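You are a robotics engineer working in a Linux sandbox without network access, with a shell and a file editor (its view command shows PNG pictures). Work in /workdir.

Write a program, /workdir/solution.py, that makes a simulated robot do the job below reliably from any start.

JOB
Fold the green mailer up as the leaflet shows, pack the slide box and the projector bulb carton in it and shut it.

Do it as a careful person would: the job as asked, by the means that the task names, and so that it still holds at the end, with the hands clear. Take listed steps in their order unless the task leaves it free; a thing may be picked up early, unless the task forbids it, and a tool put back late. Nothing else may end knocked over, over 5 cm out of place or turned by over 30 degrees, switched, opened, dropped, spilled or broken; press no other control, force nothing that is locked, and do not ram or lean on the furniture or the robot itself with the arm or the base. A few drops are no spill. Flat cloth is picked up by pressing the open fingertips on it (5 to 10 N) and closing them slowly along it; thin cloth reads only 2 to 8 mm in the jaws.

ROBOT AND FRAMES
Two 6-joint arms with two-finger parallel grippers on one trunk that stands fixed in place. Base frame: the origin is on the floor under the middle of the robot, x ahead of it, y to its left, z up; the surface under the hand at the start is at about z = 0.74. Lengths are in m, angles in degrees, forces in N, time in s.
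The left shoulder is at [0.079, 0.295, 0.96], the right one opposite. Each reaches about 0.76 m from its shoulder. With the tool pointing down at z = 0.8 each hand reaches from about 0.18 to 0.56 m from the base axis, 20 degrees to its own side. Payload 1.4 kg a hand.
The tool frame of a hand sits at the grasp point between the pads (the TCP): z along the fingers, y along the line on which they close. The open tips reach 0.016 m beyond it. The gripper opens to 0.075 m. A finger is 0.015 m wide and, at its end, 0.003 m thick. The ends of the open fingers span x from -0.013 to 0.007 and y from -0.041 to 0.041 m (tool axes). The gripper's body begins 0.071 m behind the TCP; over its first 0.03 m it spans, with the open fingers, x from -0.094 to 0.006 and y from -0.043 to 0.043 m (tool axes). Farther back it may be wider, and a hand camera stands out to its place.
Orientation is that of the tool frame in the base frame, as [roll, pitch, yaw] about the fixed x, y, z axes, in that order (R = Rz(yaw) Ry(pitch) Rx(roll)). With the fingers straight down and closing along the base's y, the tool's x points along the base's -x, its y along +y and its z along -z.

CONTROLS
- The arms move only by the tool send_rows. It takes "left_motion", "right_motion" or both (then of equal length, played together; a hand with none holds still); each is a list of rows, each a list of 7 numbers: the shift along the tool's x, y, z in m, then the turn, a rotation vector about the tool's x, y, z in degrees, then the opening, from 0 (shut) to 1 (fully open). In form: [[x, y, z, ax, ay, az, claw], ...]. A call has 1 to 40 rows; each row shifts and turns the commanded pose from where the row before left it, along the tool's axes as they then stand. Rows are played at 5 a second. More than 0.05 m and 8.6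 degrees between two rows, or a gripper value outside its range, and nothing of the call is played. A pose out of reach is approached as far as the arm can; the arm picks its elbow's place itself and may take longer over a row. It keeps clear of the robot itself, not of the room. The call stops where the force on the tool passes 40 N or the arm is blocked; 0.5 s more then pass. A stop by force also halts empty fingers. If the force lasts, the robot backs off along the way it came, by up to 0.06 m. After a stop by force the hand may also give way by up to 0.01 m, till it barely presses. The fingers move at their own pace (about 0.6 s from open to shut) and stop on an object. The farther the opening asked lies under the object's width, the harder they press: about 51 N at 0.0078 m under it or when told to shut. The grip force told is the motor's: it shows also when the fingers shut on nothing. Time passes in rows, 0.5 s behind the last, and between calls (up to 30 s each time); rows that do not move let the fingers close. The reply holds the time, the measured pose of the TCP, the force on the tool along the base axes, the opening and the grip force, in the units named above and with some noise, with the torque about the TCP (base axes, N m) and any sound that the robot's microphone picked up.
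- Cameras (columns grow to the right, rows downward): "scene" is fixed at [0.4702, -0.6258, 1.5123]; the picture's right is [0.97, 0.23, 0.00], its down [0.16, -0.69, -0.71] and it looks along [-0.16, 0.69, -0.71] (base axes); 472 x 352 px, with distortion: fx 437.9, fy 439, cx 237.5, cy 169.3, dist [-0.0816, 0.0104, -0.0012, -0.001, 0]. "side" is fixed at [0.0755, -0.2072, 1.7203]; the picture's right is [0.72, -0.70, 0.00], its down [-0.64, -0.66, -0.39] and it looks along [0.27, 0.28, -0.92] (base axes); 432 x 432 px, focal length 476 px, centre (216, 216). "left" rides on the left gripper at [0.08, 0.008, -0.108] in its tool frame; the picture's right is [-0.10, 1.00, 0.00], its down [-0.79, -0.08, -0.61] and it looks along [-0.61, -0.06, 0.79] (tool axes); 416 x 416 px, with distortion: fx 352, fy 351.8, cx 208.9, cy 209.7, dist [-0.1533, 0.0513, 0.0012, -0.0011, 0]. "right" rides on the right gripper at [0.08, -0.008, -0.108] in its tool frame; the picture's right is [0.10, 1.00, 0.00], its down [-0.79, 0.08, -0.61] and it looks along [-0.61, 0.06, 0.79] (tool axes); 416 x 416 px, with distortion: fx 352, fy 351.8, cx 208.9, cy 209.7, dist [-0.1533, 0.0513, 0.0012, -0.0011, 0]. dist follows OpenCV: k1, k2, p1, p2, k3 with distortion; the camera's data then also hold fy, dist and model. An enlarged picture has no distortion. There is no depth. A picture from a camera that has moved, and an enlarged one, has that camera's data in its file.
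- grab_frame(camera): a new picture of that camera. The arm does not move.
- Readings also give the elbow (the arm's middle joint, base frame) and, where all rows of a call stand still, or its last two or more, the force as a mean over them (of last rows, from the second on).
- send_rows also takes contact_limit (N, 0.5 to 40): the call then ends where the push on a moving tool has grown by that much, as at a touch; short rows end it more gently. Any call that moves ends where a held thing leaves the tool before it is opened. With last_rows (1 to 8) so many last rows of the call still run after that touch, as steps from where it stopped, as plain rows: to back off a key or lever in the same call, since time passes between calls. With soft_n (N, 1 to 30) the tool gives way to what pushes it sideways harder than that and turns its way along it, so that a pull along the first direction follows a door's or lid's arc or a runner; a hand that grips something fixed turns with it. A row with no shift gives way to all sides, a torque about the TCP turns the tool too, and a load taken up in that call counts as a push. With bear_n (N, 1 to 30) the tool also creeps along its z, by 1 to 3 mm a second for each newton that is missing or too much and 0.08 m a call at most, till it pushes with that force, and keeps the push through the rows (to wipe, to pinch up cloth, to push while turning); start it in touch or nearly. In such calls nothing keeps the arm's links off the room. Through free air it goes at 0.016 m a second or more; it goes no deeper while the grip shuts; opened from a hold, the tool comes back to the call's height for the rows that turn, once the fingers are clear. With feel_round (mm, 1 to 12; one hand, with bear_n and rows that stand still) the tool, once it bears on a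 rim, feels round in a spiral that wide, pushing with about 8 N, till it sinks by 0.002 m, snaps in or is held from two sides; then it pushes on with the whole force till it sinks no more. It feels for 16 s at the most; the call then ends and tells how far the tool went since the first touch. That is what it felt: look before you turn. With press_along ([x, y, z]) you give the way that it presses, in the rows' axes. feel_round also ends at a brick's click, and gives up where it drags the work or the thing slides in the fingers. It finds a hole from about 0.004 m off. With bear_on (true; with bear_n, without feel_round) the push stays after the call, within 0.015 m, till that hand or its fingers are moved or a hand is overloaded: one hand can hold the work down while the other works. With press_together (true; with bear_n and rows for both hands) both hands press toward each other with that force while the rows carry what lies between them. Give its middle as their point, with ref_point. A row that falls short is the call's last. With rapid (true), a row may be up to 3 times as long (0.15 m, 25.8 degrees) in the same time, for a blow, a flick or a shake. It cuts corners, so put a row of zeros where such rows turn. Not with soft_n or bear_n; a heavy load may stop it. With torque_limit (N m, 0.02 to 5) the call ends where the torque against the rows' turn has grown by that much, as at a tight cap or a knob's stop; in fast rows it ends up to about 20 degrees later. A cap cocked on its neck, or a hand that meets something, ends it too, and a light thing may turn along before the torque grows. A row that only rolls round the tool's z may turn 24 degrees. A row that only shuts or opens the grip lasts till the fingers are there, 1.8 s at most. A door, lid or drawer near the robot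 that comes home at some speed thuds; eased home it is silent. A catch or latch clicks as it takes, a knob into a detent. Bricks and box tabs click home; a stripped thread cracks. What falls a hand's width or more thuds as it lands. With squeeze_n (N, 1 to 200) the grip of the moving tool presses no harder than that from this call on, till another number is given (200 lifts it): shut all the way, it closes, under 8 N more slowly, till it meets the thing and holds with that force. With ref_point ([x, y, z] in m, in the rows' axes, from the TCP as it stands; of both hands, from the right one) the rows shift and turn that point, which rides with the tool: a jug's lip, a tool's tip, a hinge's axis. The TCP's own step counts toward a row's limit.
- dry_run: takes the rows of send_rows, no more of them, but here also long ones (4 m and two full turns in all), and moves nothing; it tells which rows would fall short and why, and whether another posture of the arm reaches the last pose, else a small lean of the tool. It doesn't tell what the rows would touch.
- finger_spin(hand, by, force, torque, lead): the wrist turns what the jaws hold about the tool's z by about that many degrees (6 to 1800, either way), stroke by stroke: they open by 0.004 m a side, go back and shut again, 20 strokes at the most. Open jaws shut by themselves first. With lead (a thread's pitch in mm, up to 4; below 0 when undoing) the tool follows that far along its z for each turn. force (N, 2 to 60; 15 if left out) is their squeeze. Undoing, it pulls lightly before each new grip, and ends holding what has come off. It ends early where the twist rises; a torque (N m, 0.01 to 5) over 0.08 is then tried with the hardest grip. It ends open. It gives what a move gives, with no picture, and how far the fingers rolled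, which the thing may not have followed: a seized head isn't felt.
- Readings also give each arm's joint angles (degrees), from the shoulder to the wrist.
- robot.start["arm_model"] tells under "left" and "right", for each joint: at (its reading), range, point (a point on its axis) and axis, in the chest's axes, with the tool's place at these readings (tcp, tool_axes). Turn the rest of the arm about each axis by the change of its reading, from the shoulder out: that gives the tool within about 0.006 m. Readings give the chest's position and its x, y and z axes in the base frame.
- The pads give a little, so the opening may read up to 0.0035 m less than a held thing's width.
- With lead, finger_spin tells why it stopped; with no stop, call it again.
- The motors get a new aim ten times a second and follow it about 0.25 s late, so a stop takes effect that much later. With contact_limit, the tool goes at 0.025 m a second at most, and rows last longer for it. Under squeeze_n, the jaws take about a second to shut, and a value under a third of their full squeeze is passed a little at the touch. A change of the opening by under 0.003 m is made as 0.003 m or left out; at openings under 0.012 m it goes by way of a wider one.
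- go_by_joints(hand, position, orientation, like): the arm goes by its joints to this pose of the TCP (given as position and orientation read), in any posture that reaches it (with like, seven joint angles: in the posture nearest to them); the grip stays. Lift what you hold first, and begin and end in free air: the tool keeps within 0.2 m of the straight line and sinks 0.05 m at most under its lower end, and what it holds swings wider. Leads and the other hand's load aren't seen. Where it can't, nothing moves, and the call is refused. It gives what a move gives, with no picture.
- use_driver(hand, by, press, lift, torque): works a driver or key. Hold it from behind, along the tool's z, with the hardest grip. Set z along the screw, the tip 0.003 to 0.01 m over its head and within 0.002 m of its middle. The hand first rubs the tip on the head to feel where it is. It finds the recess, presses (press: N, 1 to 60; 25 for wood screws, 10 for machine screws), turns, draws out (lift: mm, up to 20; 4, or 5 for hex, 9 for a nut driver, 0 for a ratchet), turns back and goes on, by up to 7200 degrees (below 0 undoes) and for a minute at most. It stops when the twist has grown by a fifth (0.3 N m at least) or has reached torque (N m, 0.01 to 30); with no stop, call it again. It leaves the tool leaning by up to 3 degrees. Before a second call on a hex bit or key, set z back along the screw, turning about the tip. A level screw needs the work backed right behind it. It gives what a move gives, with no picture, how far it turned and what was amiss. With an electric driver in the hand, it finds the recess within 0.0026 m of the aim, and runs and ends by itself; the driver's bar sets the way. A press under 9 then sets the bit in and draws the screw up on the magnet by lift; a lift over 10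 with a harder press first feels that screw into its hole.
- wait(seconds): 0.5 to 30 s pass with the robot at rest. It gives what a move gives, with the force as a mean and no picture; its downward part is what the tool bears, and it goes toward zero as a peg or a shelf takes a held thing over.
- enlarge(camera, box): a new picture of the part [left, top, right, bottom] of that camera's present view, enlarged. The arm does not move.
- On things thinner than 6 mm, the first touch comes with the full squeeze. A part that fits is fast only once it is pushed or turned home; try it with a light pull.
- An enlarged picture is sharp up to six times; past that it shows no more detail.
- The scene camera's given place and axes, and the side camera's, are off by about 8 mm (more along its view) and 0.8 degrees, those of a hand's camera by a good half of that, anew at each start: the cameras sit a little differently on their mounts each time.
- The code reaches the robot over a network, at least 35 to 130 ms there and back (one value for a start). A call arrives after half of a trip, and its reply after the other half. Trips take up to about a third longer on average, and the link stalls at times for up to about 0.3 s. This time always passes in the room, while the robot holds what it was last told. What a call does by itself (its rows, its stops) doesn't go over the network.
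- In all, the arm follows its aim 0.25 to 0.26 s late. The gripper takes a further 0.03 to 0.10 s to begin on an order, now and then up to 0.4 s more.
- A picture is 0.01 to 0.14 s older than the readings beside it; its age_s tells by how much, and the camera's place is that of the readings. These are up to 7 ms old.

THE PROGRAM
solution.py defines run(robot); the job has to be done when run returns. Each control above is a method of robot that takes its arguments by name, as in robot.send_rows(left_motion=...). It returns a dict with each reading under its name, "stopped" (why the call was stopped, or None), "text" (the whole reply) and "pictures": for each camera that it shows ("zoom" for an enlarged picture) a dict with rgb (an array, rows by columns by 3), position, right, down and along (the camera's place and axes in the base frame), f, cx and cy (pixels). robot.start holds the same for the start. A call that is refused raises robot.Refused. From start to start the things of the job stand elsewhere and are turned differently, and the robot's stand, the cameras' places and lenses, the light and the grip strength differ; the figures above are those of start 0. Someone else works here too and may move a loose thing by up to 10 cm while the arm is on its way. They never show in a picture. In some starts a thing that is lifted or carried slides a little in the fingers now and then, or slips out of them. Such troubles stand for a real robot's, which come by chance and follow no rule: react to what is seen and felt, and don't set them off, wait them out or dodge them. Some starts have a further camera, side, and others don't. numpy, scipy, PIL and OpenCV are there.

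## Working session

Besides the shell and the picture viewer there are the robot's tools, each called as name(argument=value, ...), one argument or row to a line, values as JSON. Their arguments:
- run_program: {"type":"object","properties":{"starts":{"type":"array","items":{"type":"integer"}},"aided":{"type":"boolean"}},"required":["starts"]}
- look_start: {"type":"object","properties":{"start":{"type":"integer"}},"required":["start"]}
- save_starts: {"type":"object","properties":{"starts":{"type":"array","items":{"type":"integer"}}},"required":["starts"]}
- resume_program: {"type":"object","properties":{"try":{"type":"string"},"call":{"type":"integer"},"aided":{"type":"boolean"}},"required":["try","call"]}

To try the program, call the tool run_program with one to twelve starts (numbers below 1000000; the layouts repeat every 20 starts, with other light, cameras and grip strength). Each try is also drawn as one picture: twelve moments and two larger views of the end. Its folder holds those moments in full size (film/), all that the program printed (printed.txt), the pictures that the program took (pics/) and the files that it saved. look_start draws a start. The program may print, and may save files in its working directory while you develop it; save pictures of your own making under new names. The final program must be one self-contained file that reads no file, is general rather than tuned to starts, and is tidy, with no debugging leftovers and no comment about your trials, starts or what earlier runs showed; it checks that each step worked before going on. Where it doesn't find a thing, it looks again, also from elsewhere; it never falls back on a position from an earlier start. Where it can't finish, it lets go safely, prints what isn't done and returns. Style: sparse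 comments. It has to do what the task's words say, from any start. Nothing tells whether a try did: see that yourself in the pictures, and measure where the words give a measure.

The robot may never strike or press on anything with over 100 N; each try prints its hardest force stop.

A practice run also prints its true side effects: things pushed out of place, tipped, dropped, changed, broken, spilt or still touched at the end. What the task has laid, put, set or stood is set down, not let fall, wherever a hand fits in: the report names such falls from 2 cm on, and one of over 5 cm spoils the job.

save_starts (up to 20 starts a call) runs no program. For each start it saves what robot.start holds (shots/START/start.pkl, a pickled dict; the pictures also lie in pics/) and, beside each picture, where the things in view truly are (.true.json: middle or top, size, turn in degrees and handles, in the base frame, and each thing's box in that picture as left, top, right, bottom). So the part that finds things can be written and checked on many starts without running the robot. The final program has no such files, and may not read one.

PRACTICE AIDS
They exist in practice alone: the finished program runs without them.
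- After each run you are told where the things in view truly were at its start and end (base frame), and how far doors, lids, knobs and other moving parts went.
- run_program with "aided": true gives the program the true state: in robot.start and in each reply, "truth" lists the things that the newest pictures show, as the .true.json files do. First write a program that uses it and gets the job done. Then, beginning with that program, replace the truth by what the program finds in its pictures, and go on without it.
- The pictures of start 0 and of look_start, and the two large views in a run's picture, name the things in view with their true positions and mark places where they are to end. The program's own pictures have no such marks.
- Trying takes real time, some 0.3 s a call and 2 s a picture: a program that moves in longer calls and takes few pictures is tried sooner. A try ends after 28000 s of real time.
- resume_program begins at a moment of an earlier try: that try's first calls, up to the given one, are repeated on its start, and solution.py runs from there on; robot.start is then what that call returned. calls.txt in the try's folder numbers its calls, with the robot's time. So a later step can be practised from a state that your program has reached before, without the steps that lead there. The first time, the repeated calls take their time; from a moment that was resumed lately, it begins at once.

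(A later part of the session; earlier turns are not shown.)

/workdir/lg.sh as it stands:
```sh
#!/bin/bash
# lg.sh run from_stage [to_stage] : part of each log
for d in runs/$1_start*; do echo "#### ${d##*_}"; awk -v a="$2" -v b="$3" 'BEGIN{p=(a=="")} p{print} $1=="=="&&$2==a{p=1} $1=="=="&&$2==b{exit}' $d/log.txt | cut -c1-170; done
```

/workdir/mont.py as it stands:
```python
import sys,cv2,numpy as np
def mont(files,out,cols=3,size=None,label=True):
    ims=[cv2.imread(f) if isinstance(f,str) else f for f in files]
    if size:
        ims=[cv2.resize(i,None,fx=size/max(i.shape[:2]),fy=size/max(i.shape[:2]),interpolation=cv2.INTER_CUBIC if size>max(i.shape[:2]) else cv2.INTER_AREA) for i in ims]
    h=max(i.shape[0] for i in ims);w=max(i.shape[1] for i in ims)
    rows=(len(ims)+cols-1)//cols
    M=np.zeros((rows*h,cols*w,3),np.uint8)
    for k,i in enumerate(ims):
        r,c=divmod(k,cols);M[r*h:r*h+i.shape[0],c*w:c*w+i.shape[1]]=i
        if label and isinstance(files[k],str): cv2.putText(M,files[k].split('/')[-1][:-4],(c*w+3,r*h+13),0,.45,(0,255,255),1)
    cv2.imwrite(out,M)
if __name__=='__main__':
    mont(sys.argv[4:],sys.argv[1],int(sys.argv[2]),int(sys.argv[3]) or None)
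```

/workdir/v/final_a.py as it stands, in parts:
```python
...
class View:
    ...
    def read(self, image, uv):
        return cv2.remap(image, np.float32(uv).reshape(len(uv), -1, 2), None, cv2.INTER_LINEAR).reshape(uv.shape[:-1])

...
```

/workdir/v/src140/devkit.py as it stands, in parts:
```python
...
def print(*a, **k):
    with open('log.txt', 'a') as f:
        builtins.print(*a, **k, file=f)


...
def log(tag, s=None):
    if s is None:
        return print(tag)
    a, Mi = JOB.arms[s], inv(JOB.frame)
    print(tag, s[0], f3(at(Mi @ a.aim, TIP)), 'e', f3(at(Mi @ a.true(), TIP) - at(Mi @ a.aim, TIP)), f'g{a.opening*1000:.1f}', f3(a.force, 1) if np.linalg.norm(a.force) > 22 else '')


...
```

View /workdir/v/a.png

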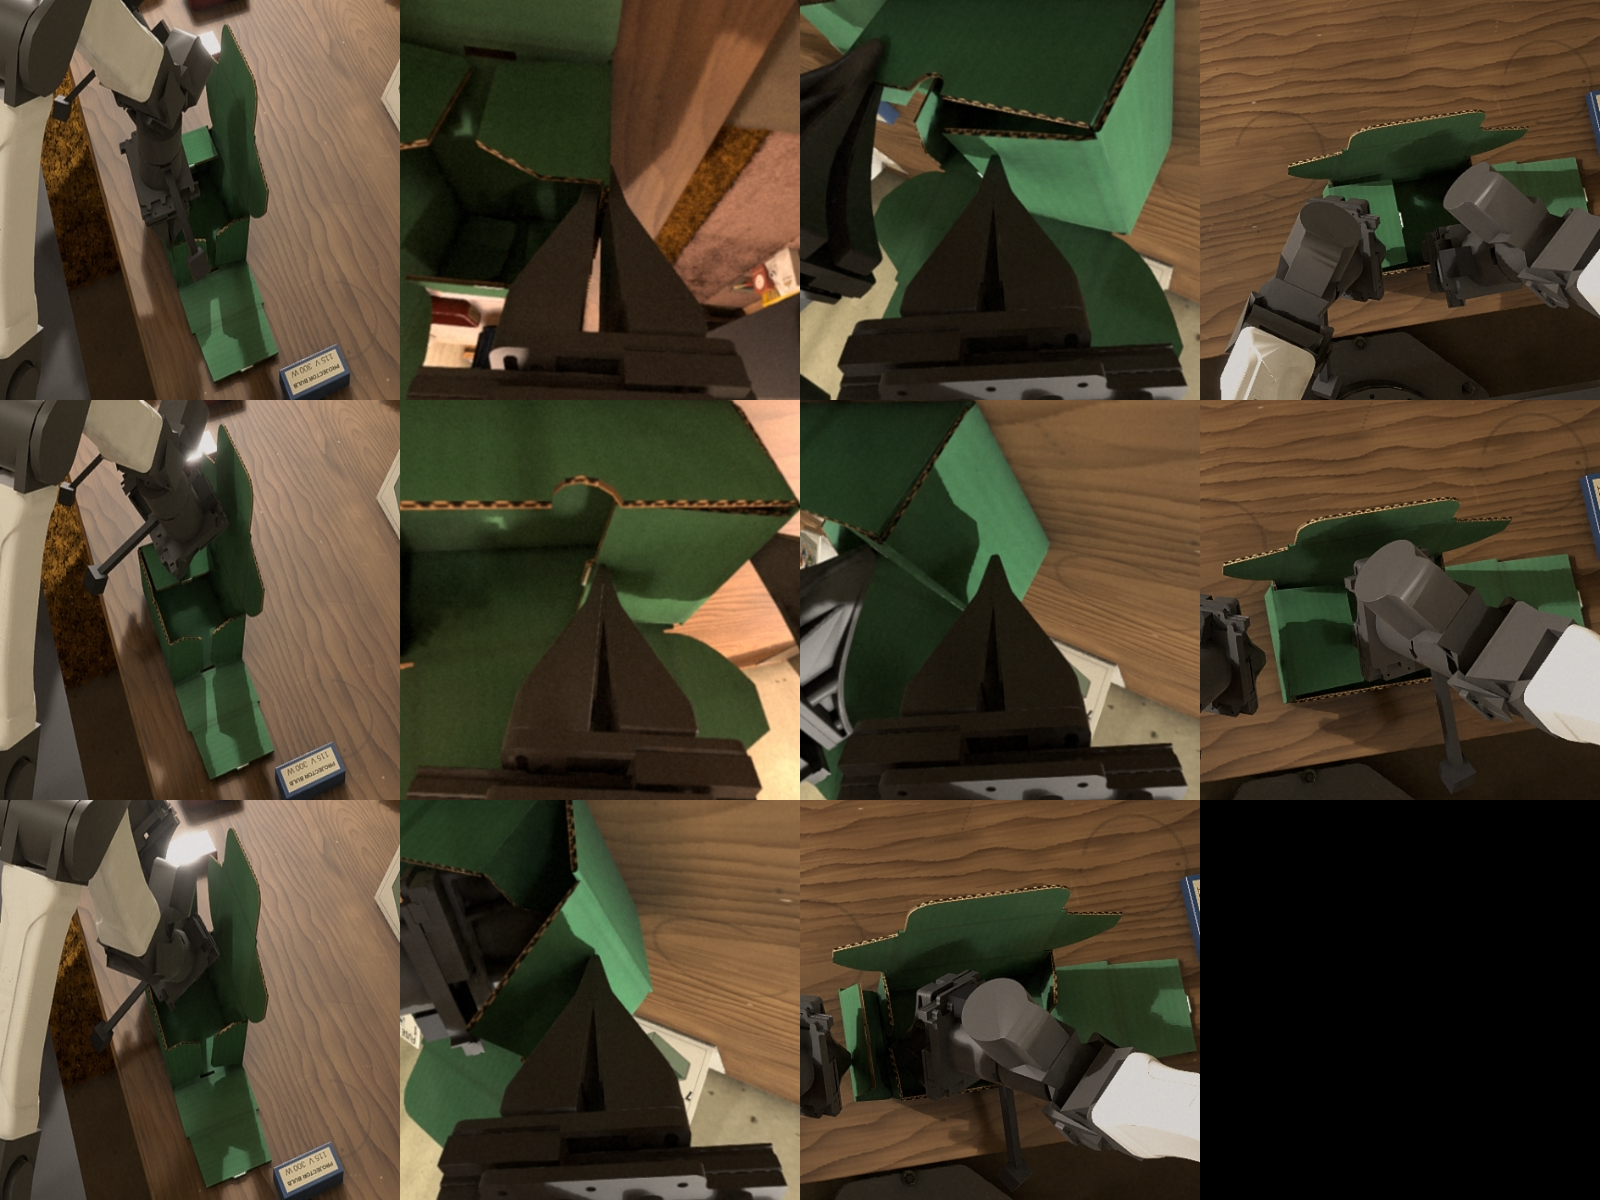

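```bash
cd /workdir; for d in runs/13[125]_start* runs/14[02]_start*; do awk -v d=${d#runs/} '/sweep_in/{n=3; s=d; next} n>0&&/^in /{s=s" |"$2" "$7" "$8" "$9; n--; if(n==0) print s}' $d/log.txt; done | awk '{print}' | sort -t'|' -k2.3,2.3 | cut -c1-100 | paste - - | column -t -s$'\t' | cut -c1-170
```

```text
(no output)
```

```bash
cd /workdir && ./lg.sh 142 ears right_wall | awk '/start205/{p=1} /start215/{p=0} p' | cut -c1-150; grep -h STOP runs/142_start20[25]/log.txt runs/142_start215/log.txt | cut -c1-220
```

```text
#### start205
pinched r [-68 -48 41] e [2 -3 -1] g2.7 
 @308 pinch_front [389 -1] -1   fr=89
 @314 bring [367 -2] -0   
 @322 prop_back [367 -2] 0   ba=84
 @330 raise_flap [368 -1] -0   Lou=7 Lto=5 Lin=5
 @335 raise_flap [367 -2] -0   Lou=91 Lto=73 Lin=12
 @344 sweep_in [369 -4] -0   fr=86 Lto=85
in r [-10 26 40] e [4 -0 1] g0.0 
in r [-10 45 18] e [1 2 1] g0.0 
in r [-10 64 11] e [1 -6 -2] g0.0 
in r [-10 72 11] e [3 -3 0] g0.0 
in r [-10 72 11] e [1 0 2] g0.0 
in r [-10 72 11] e [0 0 2] g0.0 
in r [-10 72 5] e [-1 1 1] g0.0 
in r [-10 72 5] e [1 2 1] g0.0 
 @356 clamp [371 -7] 1   Lfrea=98/89 Lbaea=96/89 Lto=81/78 Lin=95/102
 @363 prop_back [370 -7] 1   ba=89
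pressed l [-12 78 68] e [-4 -2 2] g3.6 
out r [-12 10 80] e [-0 -1 -1] g0.0 
 @374 latch [371 -7] 2   fr=89? Lou=90 Lto=86/82 Lin=93/97
== left_wall 375 t=583
pinched l [-53 48 44] e [-5 -0 -1] g2.7 
 @383 pinch_front [367 -10] 1   
 @391 raise_flap [367 -8] 1   Rfrea=100? Rou=5 Rto=5 Rin=5
 @396 raise_flap [367 -7] 1   Rfrea=100/97 Rou=91 Rto=73 Rin=12
 @403 sweep_in [368 -5] 2   Rto=84/86 Rin=12/9
in l [-10 -26 40] e [-2 -2 2] g0.0 
in l [-10 -45 18] e [-4 -5 2] g0.0 
in l [-10 -64 11] e [-3 2 -1] g0.0 
in l [-10 -72 11] e [-1 4 -0] g0.0 
in l [-10 -72 11] e [-6 -4 4] g0.0 
in l [-10 -72 11] e [-6 -4 3] g0.0 
in l [-10 -72 5] e [-5 -4 2] g0.0 
in l [-10 -72 5] e [-2 -5 2] g0.0 
 @414 clamp [365 -6] 4   Lto=86? Rfrea=100/90 Rbaea=98/90 Rto=81 Rin=95/100
pressed r [-12 -78 68] e [3 -1 1] g4.3 
out l [-12 -10 80] e [-5 -1 0] g0.0 
 @424 latch [364 -4] 4   Lto=86/82 Rou=90 Rto=86/90 Rin=93/89
== right_wall 425 t=644
STOP in row 4 (left hand): the force on the tool passed its limit at 40 N (th move<pry<step<insist l [79 89 4] F[0 -0 1] q[28 47 91 42 87 28]
STOP in row 5 (left hand): the held thing left the tool; the commanded pose i move<lay_lid<shut<insist l [10 -4 142] F[-0 1 2] q[32 29 91 44 53 -50]
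STOP in row 10 (left hand): the held thing left the tool; the commanded pose  move<lay_lid<shut<insist l [-28 10 80] F[-1 -0 5] q[51 14 148 -33 91 -53]
STOP in row 9 (left hand): the force on the tool passed its limit at 40 N (th move<pry<pry_front<insist l [-86 72 25] F[-2 0 20] q[40 58 72 77 73 -52]
STOP in row 4 (left hand): the held thing left the tool; the commanded pose i move<lay_lid<shut<insist l [-19 5 109] F[1 -3 3] q[44 10 132 -2 76 -46]
```

```bash
cd /workdir && cat > k1.py <<'E'
import glob,re,sys,numpy as np
R={'l':[],'r':[]}
for f in sorted(sum([glob.glob(f'runs/{p}_start*/log.txt') for p in sys.argv[1:]],[])):
    L=open(f).read().splitlines()
    for i,l in enumerate(L):
        if ' sweep_in ' in l:
            x=[re.match(r'in (\w) \[(.*?)\] e \[(.*?)\]',m) for m in L[i+1:i+4]]
            if all(x):
                sg=1 if x[0][1]=='r' else -1
                P=[(np.array(m[2].split(),float)+np.array(m[3].split(),float))*[1,sg,1] for m in x]
                R[x[0][1]].append((f[5:-8],[np.hypot(p[1]-76.3,p[2]-65) for p in P],[np.degrees(np.arctan2(65-p[2],76.3-p[1])) for p in P],[p[0] for p in P]))
for s in R:
    r=np.array([x[1] for x in R[s]]); a=np.array([x[2] for x in R[s]]); u=np.array([x[3] for x in R[s]])
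    print(s,len(r),'r',r.mean(0).round(1),r.std(0).round(1),r.max(0).round(0),'ang',a.mean(0).round(0),a.std(0).round(1),'u',u.mean(0).round(0),u.std(0).round(1))
    print([(x[0],round(x[1][0])) for x in R[s] if x[1][0]>60])
E
python3 k1.py '13[125]' '14[02]'; python3 - <<'E'
from lib import *
ims=[]
fs=sorted(glob.glob('runs/141_start205/pics/*.png'))
print(' '.join(f.split('/')[-1][:-4] for f in fs[-130:]))
E
```

```text
l 42 r [55.3 54.2 56.8] [1.7 1.8 2.3] [59. 58. 63.] ang [26. 57. 73.] [1.1 1.6 1.4] u [ -8. -10. -10.] [1.3 1.7 1.9]
[]
r 43 r [56.3 54.9 58.1] [2.5 2.4 2.2] [67. 63. 63.] ang [26. 57. 73.] [1.5 1.3 1.7] u [ -8. -10. -10.] [1.5 1.4 1.4]
[('131_start11', 61), ('131_start15', 60), ('142_start216', 67)]
323_zoom 324_right 325_left 326_zoom 330_zoom 331_right 332_left 333_zoom 338_zoom 339_right 340_left 341_zoom 346_zoom 347_right 348_left 349_zoom 353_zoom 354_right 355_left 361_zoom 362_right 363_left 364_zoom 374_zoom 375_left 376_zoom 385_zoom 386_right 387_left 388_zoom 397_zoom 398_zoom 399_scene 400_right 401_left 402_side 403_zoom 404_zoom 409_zoom 410_right 411_left 412_zoom 415_zoom 416_right 417_left 418_zoom 423_zoom 424_right 425_left 426_zoom 430_zoom 431_right 432_left 441_zoom 442_zoom 443_zoom 444_zoom 450_zoom 451_right 452_left 453_zoom 456_zoom 457_right 458_left 459_zoom 464_zoom 465_right 466_left 467_zoom 470_zoom 471_right 472_left 482_zoom 483_zoom 484_scene 485_right 486_left 487_side 488_zoom 489_zoom 490_zoom 491_zoom 496_zoom 497_right 498_left 499_zoom 502_zoom 503_right 504_left 505_zoom 510_zoom 511_right 512_left 513_zoom 517_zoom 518_right 519_left 528_zoom 529_zoom 530_scene 531_right 532_left 533_side 534_zoom 535_zoom 536_zoom 537_zoom 542_zoom 543_right 544_left 545_zoom 548_zoom 549_right 550_left 551_zoom 556_zoom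 557_right 558_left 559_zoom 562_zoom 563_right 564_left 574_zoom 575_zoom 576_scene 577_right 578_left 579_side 580_zoom 581_zoom
```

```bash
cd /workdir; ls; wc -l src/*.py
```

```text
b.sh
cal1.py
cal2.py
cal3.py
clr.py
col.py
d1.py
d10.py
d11.py
d12.py
d13.py
d14.py
d15.py
d2.py
d3.py
d4.py
d5.py
d6.py
d7.py
d8.py
d9.py
dev.py
dry1.py
dry2.py
dry3.py
dry4.py
e1.py
e2.py
e3.py
e4.py
ed.py
exp.py
exp_roll.py
fake.py
fin.py
fr1.py
fr2.py
g1.py
g10.py
g11.py
g12.py
g13.py
g14.py
g15.py
g16.py
g17.py
g2.py
g3.py
g4.py
g5.py
g6.py
g7.py
g8.py
g9.py
i1.py
i10.py
i2.py
i3.py
i4.py
i5.py
i6.py
i7.py
i8.py
i9.py
k1.py
lay.py
lay2.py
lg.sh
lib.py
mont.py
opt.py
p1.py
p10.py
p11.py
p12.py
p13.py
p14.py
p2.py
p3.py
p4.py
p5.py
p6.py
p7.py
p8.py
p9.py
pics
plot.py
pre.py
q1.py
q10.py
q11.py
q2.py
q3.py
q4.py
q5.py
q6.py
q7.py
q8.py
q9.py
runs
shots
show.sh
solution.py
src
st.sh
start0
sv.py
t1.py
t_tuck.py
t_wing.py
v
    23 src/aid.py
   197 src/arms.py
   110 src/base.py
    20 src/cam0.py
    72 src/ctl0.py
   164 src/devkit.py
   124 src/devkit_old.py
    86 src/eyes.py
   937 src/job.py
   155 src/job_old1.py
   606 src/job_old2.py
   694 src/job_old3.py
   778 src/job_old4.py
    45 src/model.py
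    65 src/room.py
   254 src/sight.py
    27 src/tools.py
  4357 total
```

```bash
cd /workdir; sed -n 1,480p src/job.py
```

```text
def pad(gap):
    """The inner corner of the outer finger's tip, as a point of a left hand."""
    return np.array([0, gap / 2, 0.016])


def behind(end, degrees, r, v, off):
    """The point off mm outside the back wall (end 1) or the front wall (end -1), r from its crease."""
    c, s = np.cos(np.radians(degrees)), np.sin(np.radians(degrees))
    return np.array([end * (51.7 + r * c + off * s), v, r * s - off * c])


def fold_force(end, degrees, r, rest=0.0, down=0.0):
    """What it takes to hold a wall there, plus a share of that toward the crease."""
    a = np.radians(degrees)
    force = 4.7 * np.clip(degrees - rest, 0, 0.45 * degrees + 3) / r
    return force * np.array([-end * (np.sin(a) + down * np.cos(a)), 0, np.cos(a) - down * np.sin(a)])


def lid_pose(degrees):
    return panel_poses(np.eye(4), {"back": 89.5, "lid": degrees})["lid"]


def side_creases(side):
    return [f"{side} {part}" for part in ("outer", "top", "inner")]


def slack(goal):
    goal.push = np.zeros(3)
    return goal


TRAY, BOX = station(0.39), station(0.365)
REST = placed((280, 420, 960), lean(0, 0, X))
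TOUR = ((15, 90, -120, -40, -20, 240), (0, -20, 110, -60, -20, 260), (15, 40, 110, 60, 80, 330), (45, -20, -10, 20, 60, 320),
        (45, -40, -100, -40, 80, 240), (65, -10, -80, -60, 40, 320), (65, -10, -90, -20, 40, 310), (55, 0, -40, 40, -20, 330),
        (50, 10, -50, 40, 20, 310), (10, 90, 50, 60, 80, 280), (0, -10, -70, 0, 60, 240), (35, -40, -100, -40, -60, 220))
# The hand's tilt, bearing and roll while a flap of the lid is at 0, 30, 90, 120, 150 and 170 degrees.
TUCK_POSTURES = ((50, 50, 45, 42, 40, 40), (-8, -4, 14, 35, 58, 70), (0, 0, 20, 60, 120, 150))
WING_POSTURES = ((58, 58, 58, 58, 62, 64), (-12, -7, 14, 24, 42, 54), (-5, -15, 0, 0, 0, 0))


class Job:
    def __init__(self, robot):
        self.robot, self.arms = robot, Arms(robot)
        self.eyes = Eyes(robot, self.arms)
        self.frame = self.home = np.eye(4)
        self.angle = dict.fromkeys(CREASES, 0.0)
        self.item, self.loose = {}, []

    def goal(self, side, T, gap=None, push=(0, 0, 0), tip=TIP):
        """A goal given for the left hand in the mailer's frame; the right hand takes its mirror image."""
        flip = np.array([1, 1 if side == "left" else -1, 1])
        return Goal(self.frame @ sided(side, T), gap, self.frame[:3, :3] @ (flip * push), flip * tip)

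    def point(self, side, p, R, gap=None, push=(0, 0, 0), tip=TIP):
        return self.goal(side, placed(p, R, tip), gap, push, tip)

    def where(self, side, tip=TIP):
        """Where a point of the hand is, in mm and as a left hand would have it."""
        return 1000 * at(sided(side, inv(self.frame) @ self.arms[side].true()), tip)

    def move(self, side, *goals, **options):
        self.arms.go({side: list(goals)}, **options)

    def press(self, side, force=18):
        """Bears down where the hand is, as hard as its soft wrist allows."""
        a = self.arms[side]
        give = np.degrees(np.abs(a.torques(a.aim_q, np.r_[Z, np.cross(a.aim[:3, :3] @ TIP, Z)])[1] / STIFF)).max()
        self.move(side, Goal(push=-Z * min(force, 10 / give)))

    def hold(self, side, u, v, R, gap=0.06, force=18):
        self.unload(side)
        self.move(side, self.point(side, (u, v, 45), R, gap), self.point(side, (u, v, 14), R), step=0.025)
        self.move(side, self.point(side, (u, v, 2), R), step=0.004)
        self.press(side, force)

    def against(self, side, goals, **options):
        """Moves one hand while the other, which holds the mailer, takes up its push."""
        holder, braces = self.arms[other(side)], []
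        for g in goals:
            level = g.push * [1, 1, 0]
            braces.append(Goal(push=holder.push[2] * Z - 0.7 * level, twist=-0.7 * np.cross(at(g.T, g.tip) - at(holder.aim, TIP), level)[2]))
        self.arms.go({side: goals, holder.side: braces}, **options)

    def rise(self, side, height=0.05):
        a = self.arms[side]
        self.move(side, Goal(a.aim, push=np.zeros(3)), Goal(pose(Z * height) @ a.aim))

    def holds(self, side):
        return self.arms[side].push.any()

    def unload(self, side, height=0.035):
        if self.holds(side):
            self.rise(side, height)

    def withdraw(self):
        """Sets down what the hands carry, lets go of what they hold or push, and takes them back the way they came."""
        for s, a in self.arms.arm.items():
            if a.taken is not None:
                with suppress(Trouble):
                    self.travel(s, pose(0.012 * Z) @ a.taken, height=0.84)
                    self.put(s, a.taken)
            here = np.argmin([np.linalg.norm(misfit(T, a.true()) * np.repeat((1, 0.002), 3)) for T in a.trail])
            with suppress(Trouble):
                self.move(s, *[Goal(T, push=0 * Z) for T in a.trail[here::-1]])
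            with suppress(Trouble):
                self.move(s, Goal(gap=a.opening + 0.008, push=0 * Z), rest=3, squeeze_n=200)
                self.move(s, Goal(a.aim @ pose(-0.06 * Z)), step=0.015)
            with suppress(Trouble):
                self.retire(s)

    @contextmanager
    def attempt(self, doubt={}):
        """If the step inside goes wrong, the hands are drawn back and the mailer is looked at anew."""
        try:
            yield
        except Trouble as trouble:
            print(f"Drawing back, as {trouble}.")
            self.withdraw()
            self.locate(doubt)

    def insist(self, step, least, tries=4):
        """Repeats a step till the creases in least are seen to stay folded that far."""
        for attempt in range(tries + 1):
            short = [c for c in least if self.angle[c] < least[c]]
            if not short:
                return
            if attempt == tries:
                raise Trouble(f"the crease '{short[0]}' does not stay folded")
            with self.attempt(dict.fromkeys(least, (0, 120))):
                step(attempt)

    def slide(self, target):
        """One stroke of two fingertips that slide the mailer toward the target. They creep ahead of it on the way."""
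        flanks = mm((0, 135, 0), (0, -135, 0))
        share = min(1, 0.125 / np.linalg.norm(at(target, flanks) - at(self.frame, flanks), axis=1).max())
        goal, beyond = (blend(self.frame, target, share * gain) for gain in (1, 1.33))
        strokes = {}
        for s, sign in zip(SIDES, (1, -1)):
            for spot in mm((-15, 135, 1), (20, 125, 1), (35, 110, 1), (70, 102, 1)) * (1, sign, 1):
                spot = spot - (at(inv(goal) @ beyond, spot) - spot) / 2
                strokes[s] = at(self.frame, spot), at(beyond, spot)
                if min(p[0] for p in strokes[s]) > 0.235:
                    break

        def both(end, up=0.0, down=0.0, pull=0.0):
            return {s: Goal(pose(p[end] + up * Z) @ sided(s, placed((0, 0, 0), lean(15, 0, X))), 0, pull * unit(p[1] - p[0]) - down * Z) for s, p in strokes.items()}

        for s, g in both(0, 0.02).items():
            self.travel(s, g.T, 0, 0.8)
        self.arms.go(both(0, 0.002), step=0.005)
        self.arms.go(both(0, 0, 7))
        with suppress(Trouble):
            self.arms.go({s: [g, both(1, 0, 7, 3)[s]] for s, g in both(0, 0, 7, 3).items()}, step=0.012, rest=1)
            for _ in range(3):
                lag = {s: (strokes[s][1] - at(self.arms[s].true(), TIP)) * [1, 1, 0] for s in SIDES}
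                log('lag ' + ' '.join(f3(lag[s][:2]) + f3(self.arms[s].force, 1) for s in SIDES))
                if max(map(np.linalg.norm, lag.values())) < 0.005:
                    break
                self.arms.go({s: Goal(pose(np.clip(0.8 * lag[s], -0.012, 0.012)) @ self.arms[s].aim) for s in SIDES}, step=0.006, rest=1)
        self.arms.go({s: Goal(pose((at(a.true(), TIP) - at(a.aim, TIP)) * [1, 1, 0]) @ a.aim, push=-4 * Z) for s, a in self.arms.arm.items()})
        self.arms.go({s: [Goal(push=0 * Z), Goal(pose(0.035 * Z) @ a.aim)] for s, a in self.arms.arm.items()})
        self.frame = goal
        self.see()

    def lies(self, target, leeway=1.0):
        return np.abs(misfit(target, self.frame)[[0, 1, 5]] / (0.008, 0.01, 2.5)).max() < leeway

    def drag(self, target, leeway=1.0):
        """Slides the mailer to the target, unless it is there within the leeway."""
        for attempt in range(8):
            if self.lies(target, max(1, attempt / 3) if attempt else leeway):
                return
            with self.attempt():
                self.slide(target)
        raise Trouble("the mailer does not slide into place")

    def pry(self, side, u, v, inward, degrees, margin=4):
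        """Lifts a flat flap. One fingertip stands beyond its crease, the other pad grips its edge, and the hand rocks over."""
        way = -1 if inward @ X > 0.5 else 1
        axis, upright = np.cross(Z, inward), axes(-Z, -way * inward)
        R, toe = rot(axis, -3) @ upright, pad(way * FULL)
        start = np.array([u, v, -1.5]) - margin * inward
        foot = start + 75 * inward + 3 * Z
        self.move(side, self.point(side, start + 40 * Z, R, FULL, tip=toe), self.point(side, start + 10 * Z, R, tip=toe))

        def rocked(a):
            return self.point(side, foot, rot(axis, a) @ upright, 0.045, -21 * Z, pad(-way * (FULL - margin / 1000)))

        with suppress(Trouble):
            planted = self.point(side, start + 55 * inward + 2.5 * Z, R, push=-24 * Z, tip=pad(-way * 0.035))
            self.move(side, self.point(side, start, R, tip=toe), planted, step=0.004)
            self.move(side, Goal(gap=0.045), rocked(1), turn=0.5, squeeze_n=8)
            log('pry1', side)
            self.move(side, rocked(4), rocked(degrees), turn=7, rest=8, squeeze_n=14)
            log('pry2', side)
        a = self.arms[side]
        self.move(side, Goal(gap=a.opening + 0.005, push=0 * Z), Goal(pose(0.03 * Z) @ a.aim), squeeze_n=200)

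    def reaches(self, side, *poses):
        return all(self.arms[side].solve(pose(Z * lift) @ T)[1] > 4 for T in poses for lift in (0, 0.05))

    def grasp(self, side, places, steep=False):
        return next((G for G in grasps(steep) if self.reaches(side, *(T @ G for T in places))), None)

    def travel(self, side, T, gap=None, height=0.86):
        """Goes up, across and down to T."""
        self.unload(side)
        a = self.arms[side]
        self.move(side, *[Goal(P, gap) for P in (*a.raised(a.aim, height), *a.raised(T, height), T)])

    def spot_item(self, name, near):
        """Takes a close look whether the item is about there, and notes its pose if so."""
        views = self.eyes.look(at(near, ring(name, 0)), 0.5, 26)
        score, T = match_label(views, name, near)
        log_item(views, name, near, T, score)
        if score > 0.55:
            self.item[name] = T
        return score > 0.55

    def make_way(self, side):
        self.move(side, self.point(side, (-30, 230, 130), lean(15, 10)))

    def viewpoints(self, sides):
        """Yields once as the hands are, and then from each of a few other places."""
        yield
        for y in (260, 400, 120):
            for side in sides:
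                self.retire(other(side))
                self.travel(side, sided(side, placed((280, y, 970), lean(0, 18))), 0)
                self.arms.wait(0.5)
                yield

    def find(self, name):
        """Looks for an item where it was, and then all over the table."""
        if name in self.item and self.spot_item(name, self.item[name]):
            return
        order = 1 if name == "slide box" else -1
        for _ in self.viewpoints(SIDES[::order]):
            for half in TABLE_HALVES[::order]:
                if any(self.spot_item(name, T) for T in candidates(self.eyes.look(half, 0.15), name)[:3]):
                    return
        raise Trouble(f"the {name} is not found")

    def pick(self, name, plan):
        """Takes an item up. The plan gives the hand, the grasp and the place to go to for the pose that the item has."""
        width = SIZE[name][1]
        for _ in range(6):
            side, G, place = plan(self.item[name])
            was = self.item[name]
            self.travel(side, pose(0.045 * Z) @ was @ G, min(FULL, width + 0.024))
            over = self.arms[side].aim
            self.find(name)
            moved = misfit(was, self.item[name])
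            if np.linalg.norm(moved[:2]) > 0.012 or abs(moved[5]) > 10 or not np.allclose(self.arms[side].aim, over):
                continue
            T = self.item[name] @ G
            self.move(side, Goal(pose(0.03 * Z) @ T), Goal(T), step=0.01)
            self.move(side, Goal(gap=0), rest=7, squeeze_n=20)
            log('picked', side)
            if abs(self.arms[side].opening - width) < 0.005:
                self.arms[side].taken = T
                return side, G, place
            self.move(side, Goal(gap=FULL), Goal(pose(0.08 * Z) @ T), rest=1, squeeze_n=200)
            self.find(name)
        raise Trouble(f"the {name} cannot be picked up")

    def put(self, side, T):
        a = self.arms[side]
        self.move(side, Goal(T, push=-2 * Z), step=0.004, rest=2)
        log('put', side)
        a.taken = None
        self.move(side, Goal(gap=a.opening + 0.006, push=0 * Z), rest=3, squeeze_n=200)

    def parking(self, name, T, needed, wanted):
        """A hand, a grasp and a place for the item at T: off the ground that is needed, and if it can be off that wanted later."""
        side = "left" if T[1, 3] > 0 else "right"
        others = [footprint(n, P, 0.02) for n, P in self.item.items() if n != name]
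        for ground in (Ground(needed + wanted + others), Ground(needed + others)):
            for place in spots(side):
                if ground.around(footprint(name, place)) > 0.014:
                    for spot in (place, place @ pose(R=rot(Z, 180))):
                        G = self.grasp(side, [T, spot])
                        if G is not None:
                            return side, G, spot
        raise Trouble(f"there is no place for the {name}")

    def clear(self, name, needed, wanted=()):
        """Takes an item off the ground that is needed; if no more ground is wanted, to where it is easy to take."""
        for _ in range(4):
            T = self.item[name]
            handy = wanted or self.grasp("left" if T[1, 3] > 0 else "right", [T], steep=True) is not None
            if handy and Ground(needed).around(footprint(name, T)) > 0.008:
                return True
            with self.attempt():
                side, G, spot = self.pick(name, lambda T: self.parking(name, T, needed, list(wanted)))
                self.travel(side, pose(0.012 * Z) @ spot @ G, height=0.775)
                self.put(side, spot @ G)
                self.move(side, Goal(pose(0.07 * Z) @ spot @ G))
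                self.item[name] = spot
            self.find(name)
        return False

    def retire(self, *sides):
        """Takes the hands out of the way, to where their cameras overlook the table."""
        self.arms.go({s: [Goal(T) for T in (*self.arms[s].raised(self.arms[s].aim, 0.9), sided(s, REST))] for s in sides}, step=0.045, turn=8, rest=2)

    def tour(self, side):
        """Pictures of the blank from the hand's camera, in many postures."""
        centre = np.clip(at(self.frame, mm(60, 0, 0)), (0.35, -0.09, 0), (0.41, 0.09, 1))
        mount, views = self.eyes.mount["left"], []
        for *posture, x, y, distance in TOUR:
            R = aimed(*posture)
            T = pose(centre) @ sided(side, pose(mm(x, y, 0) - R @ at(mount, mm(0, 0, distance)), R))
            try:
                self.move(side, Goal(T), step=0.045, turn=8, rest=2)
                views.append(self.eyes.grab(side))
            except Trouble:
                pass
        self.move(side, Goal(pose([0.3, 0, 0.95]) @ sided(side, pose(0.25 * Y, lean(0)))), step=0.045, turn=8)
        self.retire(side)
        return views

    def survey(self):
        """Finds the blank, and uses it to learn where the arms and the cameras truly are."""
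        self.retire(*SIDES)
        for _ in range(4):
            views = [self.eyes.grab(name) for name in self.eyes.lens]
            self.frame = scan(greenness(views), faces(self.angle, 0.022), station(0.33), 0.25, 70, 14)
            points = at(self.frame, 1.2 * RIM)
            views = [self.eyes.zoom(name, points) for name in self.eyes.fixed] + self.tour("left") + self.tour("right")
            views += [self.eyes.zoom(name, points) for name in self.eyes.fixed]
            views = [v for v in views if self.eyes.align(v, self.frame, 0.07)]
            if min(sum(v.name == s for v in views) for s in SIDES) < 7:
                continue
            self.frame, misfits = self.eyes.calibrate(views, self.frame)
            log_survey(views, misfits)
            for s in SIDES:
                self.arms[s].resync()
            if np.sort(misfits)[-2] < 2.5:
                return
        raise Trouble("the mailer is not found")

    def see(self, doubt={}):
        """Looks where the mailer is and how it is folded. The creases in doubt may be anywhere in their ranges."""
        extremes = [faces({**self.angle, **{c: span[k] for c, span in doubt.items()}}, 0.02) for k in (0, 1)]
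        views = self.eyes.look(at(self.frame, np.vstack(extremes)))
        if views:
            frame, angle, share = track(views, self.frame, self.angle, doubt, self.loose)
            log_see(views, frame, angle, doubt, share)
            if share < 0.35:
                raise Trouble("the mailer is not where it should be")
            self.frame, self.angle = pose([*frame[:2, 3], TABLE + HALF], rot(Z, swing(X, frame[:3, 0], Z))), angle

    def locate(self, doubt={}):
        """Looks for the mailer where it was, and then all round."""
        with suppress(Trouble):
            return self.see(doubt)
        for _ in self.viewpoints(SIDES):
            views = [self.eyes.grab(name) for name in self.eyes.lens]
            self.frame = scan(greenness(views), faces(self.angle, 0.016), self.frame, 0.16, 45, 14)
            with suppress(Trouble):
                return self.see(doubt)
        raise Trouble("the mailer is not found")

    def watch(self, *sides):
        """Takes the hands to where their cameras see the mailer from the side."""
        self.arms.go({s: self.point(s, (-10, 215, 120), lean(30, 0, X), FULL) for s in sides}, rest=2)

    def square(self):
        """Clears the table and slides the blank in front of the robot, little farther out than it has reached so far."""
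        for name in SIZE:
            self.find(name)
        self.home = station(np.clip(at(self.frame, RIM)[:, 0].max() + 0.008 - LENGTH, 0.27, 0.305))
        cleared = {name: self.clear(name, sweep(self.frame, self.home), ELBOW_ROOM) for name in SIZE}
        self.locate()
        self.drag(self.home)
        for name in SIZE:
            if not cleared[name]:
                self.find(name)
            if not self.clear(name, ELBOW_ROOM):
                raise Trouble(f"the {name} stays in the way")

    def lift_back(self):
        """A finger slips under the ear and lifts the back wall, as far as the holding hand leaves it room."""
        gap, room = 0.06, self.frame[0, 3] > 0.29
        tip, most, stiff = pad(gap), 107 if room else 70, 2 * (self.angle["back"] < 12)

        def finger(a, v=66):
            R = aimed(np.interp(a, (70, 120), (81, 71)), np.interp(a, (70, 100), (5, -2)), np.clip(a - 42, 0, 70))
            return self.point("left", behind(1, a, 55, v, 2), R, gap, fold_force(1, a, 55, 15) + np.interp(a, (35, 70), (stiff, 0)) * Z, tip)

        def wedge(p, tilt=69, push=(0, 0, 0)):
            return self.point("left", p, aimed(tilt, 5), gap, push, tip)

        self.move("left", self.point("left", (70, 165, 70), aimed(30, 25), gap, tip=tip), wedge((95, 150, 25)))
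        self.hold("right", *((-24, 45) if room else (268 - 1000 * self.frame[0, 3], 22)), lean(42, 0, X), 0.05)
        self.move("left", wedge((95, 142, 1)), wedge((95, 140, 1), push=(0, 0, -1.5)), wedge((95, 100, 1), push=(0, -1.5, -1.5)), step=0.005)
        self.against("left", [wedge((95, 88, 1), push=(0, -2.5, -1.5)), wedge((95, 66, 1), push=(0, -4, -1))], step=0.004, rest=3)
        log('wedged', 'left')
        self.against("left", [wedge((96, 66, 10), 72, (0, -2, 2)), finger(27)], turn=3)
        log('under', 'left')
        self.against("left", [finger(a) for a in np.linspace(34, most, most // 10)])
        self.arms.wait(8)
        log('raised', 'left')
        self.against("left", [slack(finger(*k)) for k in ((0.75 * most, 70), (0.6 * most, 74), (0.47 * most, 78), (0.47 * most, 150))])
        self.rise("right", 0.03)
        self.move("left", self.point("left", (60, 200, 120), aimed(45, -20)))
        self.see({"back": (0, 90), "left back ear": (0, 50)})

    def raise_back(self):
        def lifted():
            return at(panel_poses(np.eye(4), self.angle)["left back ear"], mm(95, 127, 0))[2]

        def step(attempt):
            self.drag(station(0.305) if self.angle["back"] > 20 else self.home, 1.8)
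            if lifted() < 0.008:
                self.watch("right")
                self.travel("left", self.point("left", (80, 94, 60), lean(0)).T, FULL, 0.8)
                self.pry("left", 80, 127, -Y, 25)
                self.see({"left back ear": (0, 50)})
            if lifted() > 0.006:
                self.lift_back()

        self.loose = ["back"]
        self.insist(step, {"back": 44}, 8)

    def over_back(self, attempt):
        """Pinches an ear, whose crease passes the turn on to the wall, and bends the wall as far over as it goes."""
        self.drag(station(0.32), 4.5)
        first, asked, ear = self.angle["back"], 146, max(self.angle["left back ear"], np.interp(self.angle["back"], (44, 56), (7, 2)))

        def grip(a, away=0, gap=None, down=0.0, ear=ear):
            T, flatter = (panel_poses(np.eye(4), {"back": a, "left back ear": e})["left back ear"] for e in (ear, min(ear, 8)))
            R = flatter[:3, :3] @ axes(rot(Z, -57) @ -Y, Z)
            return self.point("left", 1000 * at(T, mm(85, 106, 0)) - away * R[:, 2], R, gap, (0, 0, -down))

        def bent(a, down, ear=0.0):
            return grip(a, down=down, ear=np.interp(a, (62, 90, 127, 160), (ear, 0, 0, -30)))

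        self.move("right", self.point("right", (-10, 170, 70), lean(42, 0, X), 0.07))
        self.move("left", grip(first, 75, 0.028), grip(first, 35), grip(first), step=0.02)
        self.move("left", Goal(gap=0), rest=6, squeeze_n=50)
        log('pinched', 'left')
        self.frame, self.angle["back"] = station(0.34) @ pose(R=rot(Z, -2)), max(first, 62)
        self.move("left", grip(self.angle["back"], down=0.3), step=0.008, turn=3, rest=2)
        self.see()
        self.hold("right", -10, 155, lean(42, 0, X), 0.07)
        self.move("left", *[bent(a, np.interp(a, (55, 110), (2.5, 6)), ear) for a in np.linspace(self.angle["back"], asked, 15)], rest=2)
        self.angle["left back ear"] = 0
        for _ in range(3):
            log(f'over {asked:.0f}', 'left')
            self.see({"back": (100, 150)})
            if self.angle["back"] > 141:
                break
            asked += min(7, 145 - self.angle["back"])
            self.move("left", bent(asked, 7), turn=3, rest=2)
        self.arms.wait(12)
        self.move("left", *[bent(a, np.interp(a, (90, 130), (0.5, 5))) for a in np.linspace(asked, 86, 10)])
        self.move("left", Goal(gap=0.028, push=0 * Z), rest=3, squeeze_n=200)
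        self.move("left", grip(84, 60, ear=0), self.point("left", (30, 200, 120), aimed(40)))
        self.rise("right", 0.06)
        self.see({"back": (20, 100)})

    def back_wall(self):
        self.insist(self.over_back, {"back": 77}, 3)

    def pry_front(self, attempt):
        self.drag(TRAY, 2 if attempt else 1)
        self.move("right", self.point("right", (-10, 170, 80), lean(40, 0, X)))
        self.pry("left", -116.3 + self.angle["front"] / 8, 66, X, 29)
        self.see({"front": (0, 50)})

    def over_front(self, attempt):
        """A fingertip bends the front wall as far over as it goes. It pushes near the holding hand, so as not to turn the mailer."""
        def finger(a):
            flank = np.radians(max(a, 76))
            p = behind(-1, a, 64.6, -70, 5) + 12 * np.array([np.cos(flank), 0, -np.sin(flank)])
```

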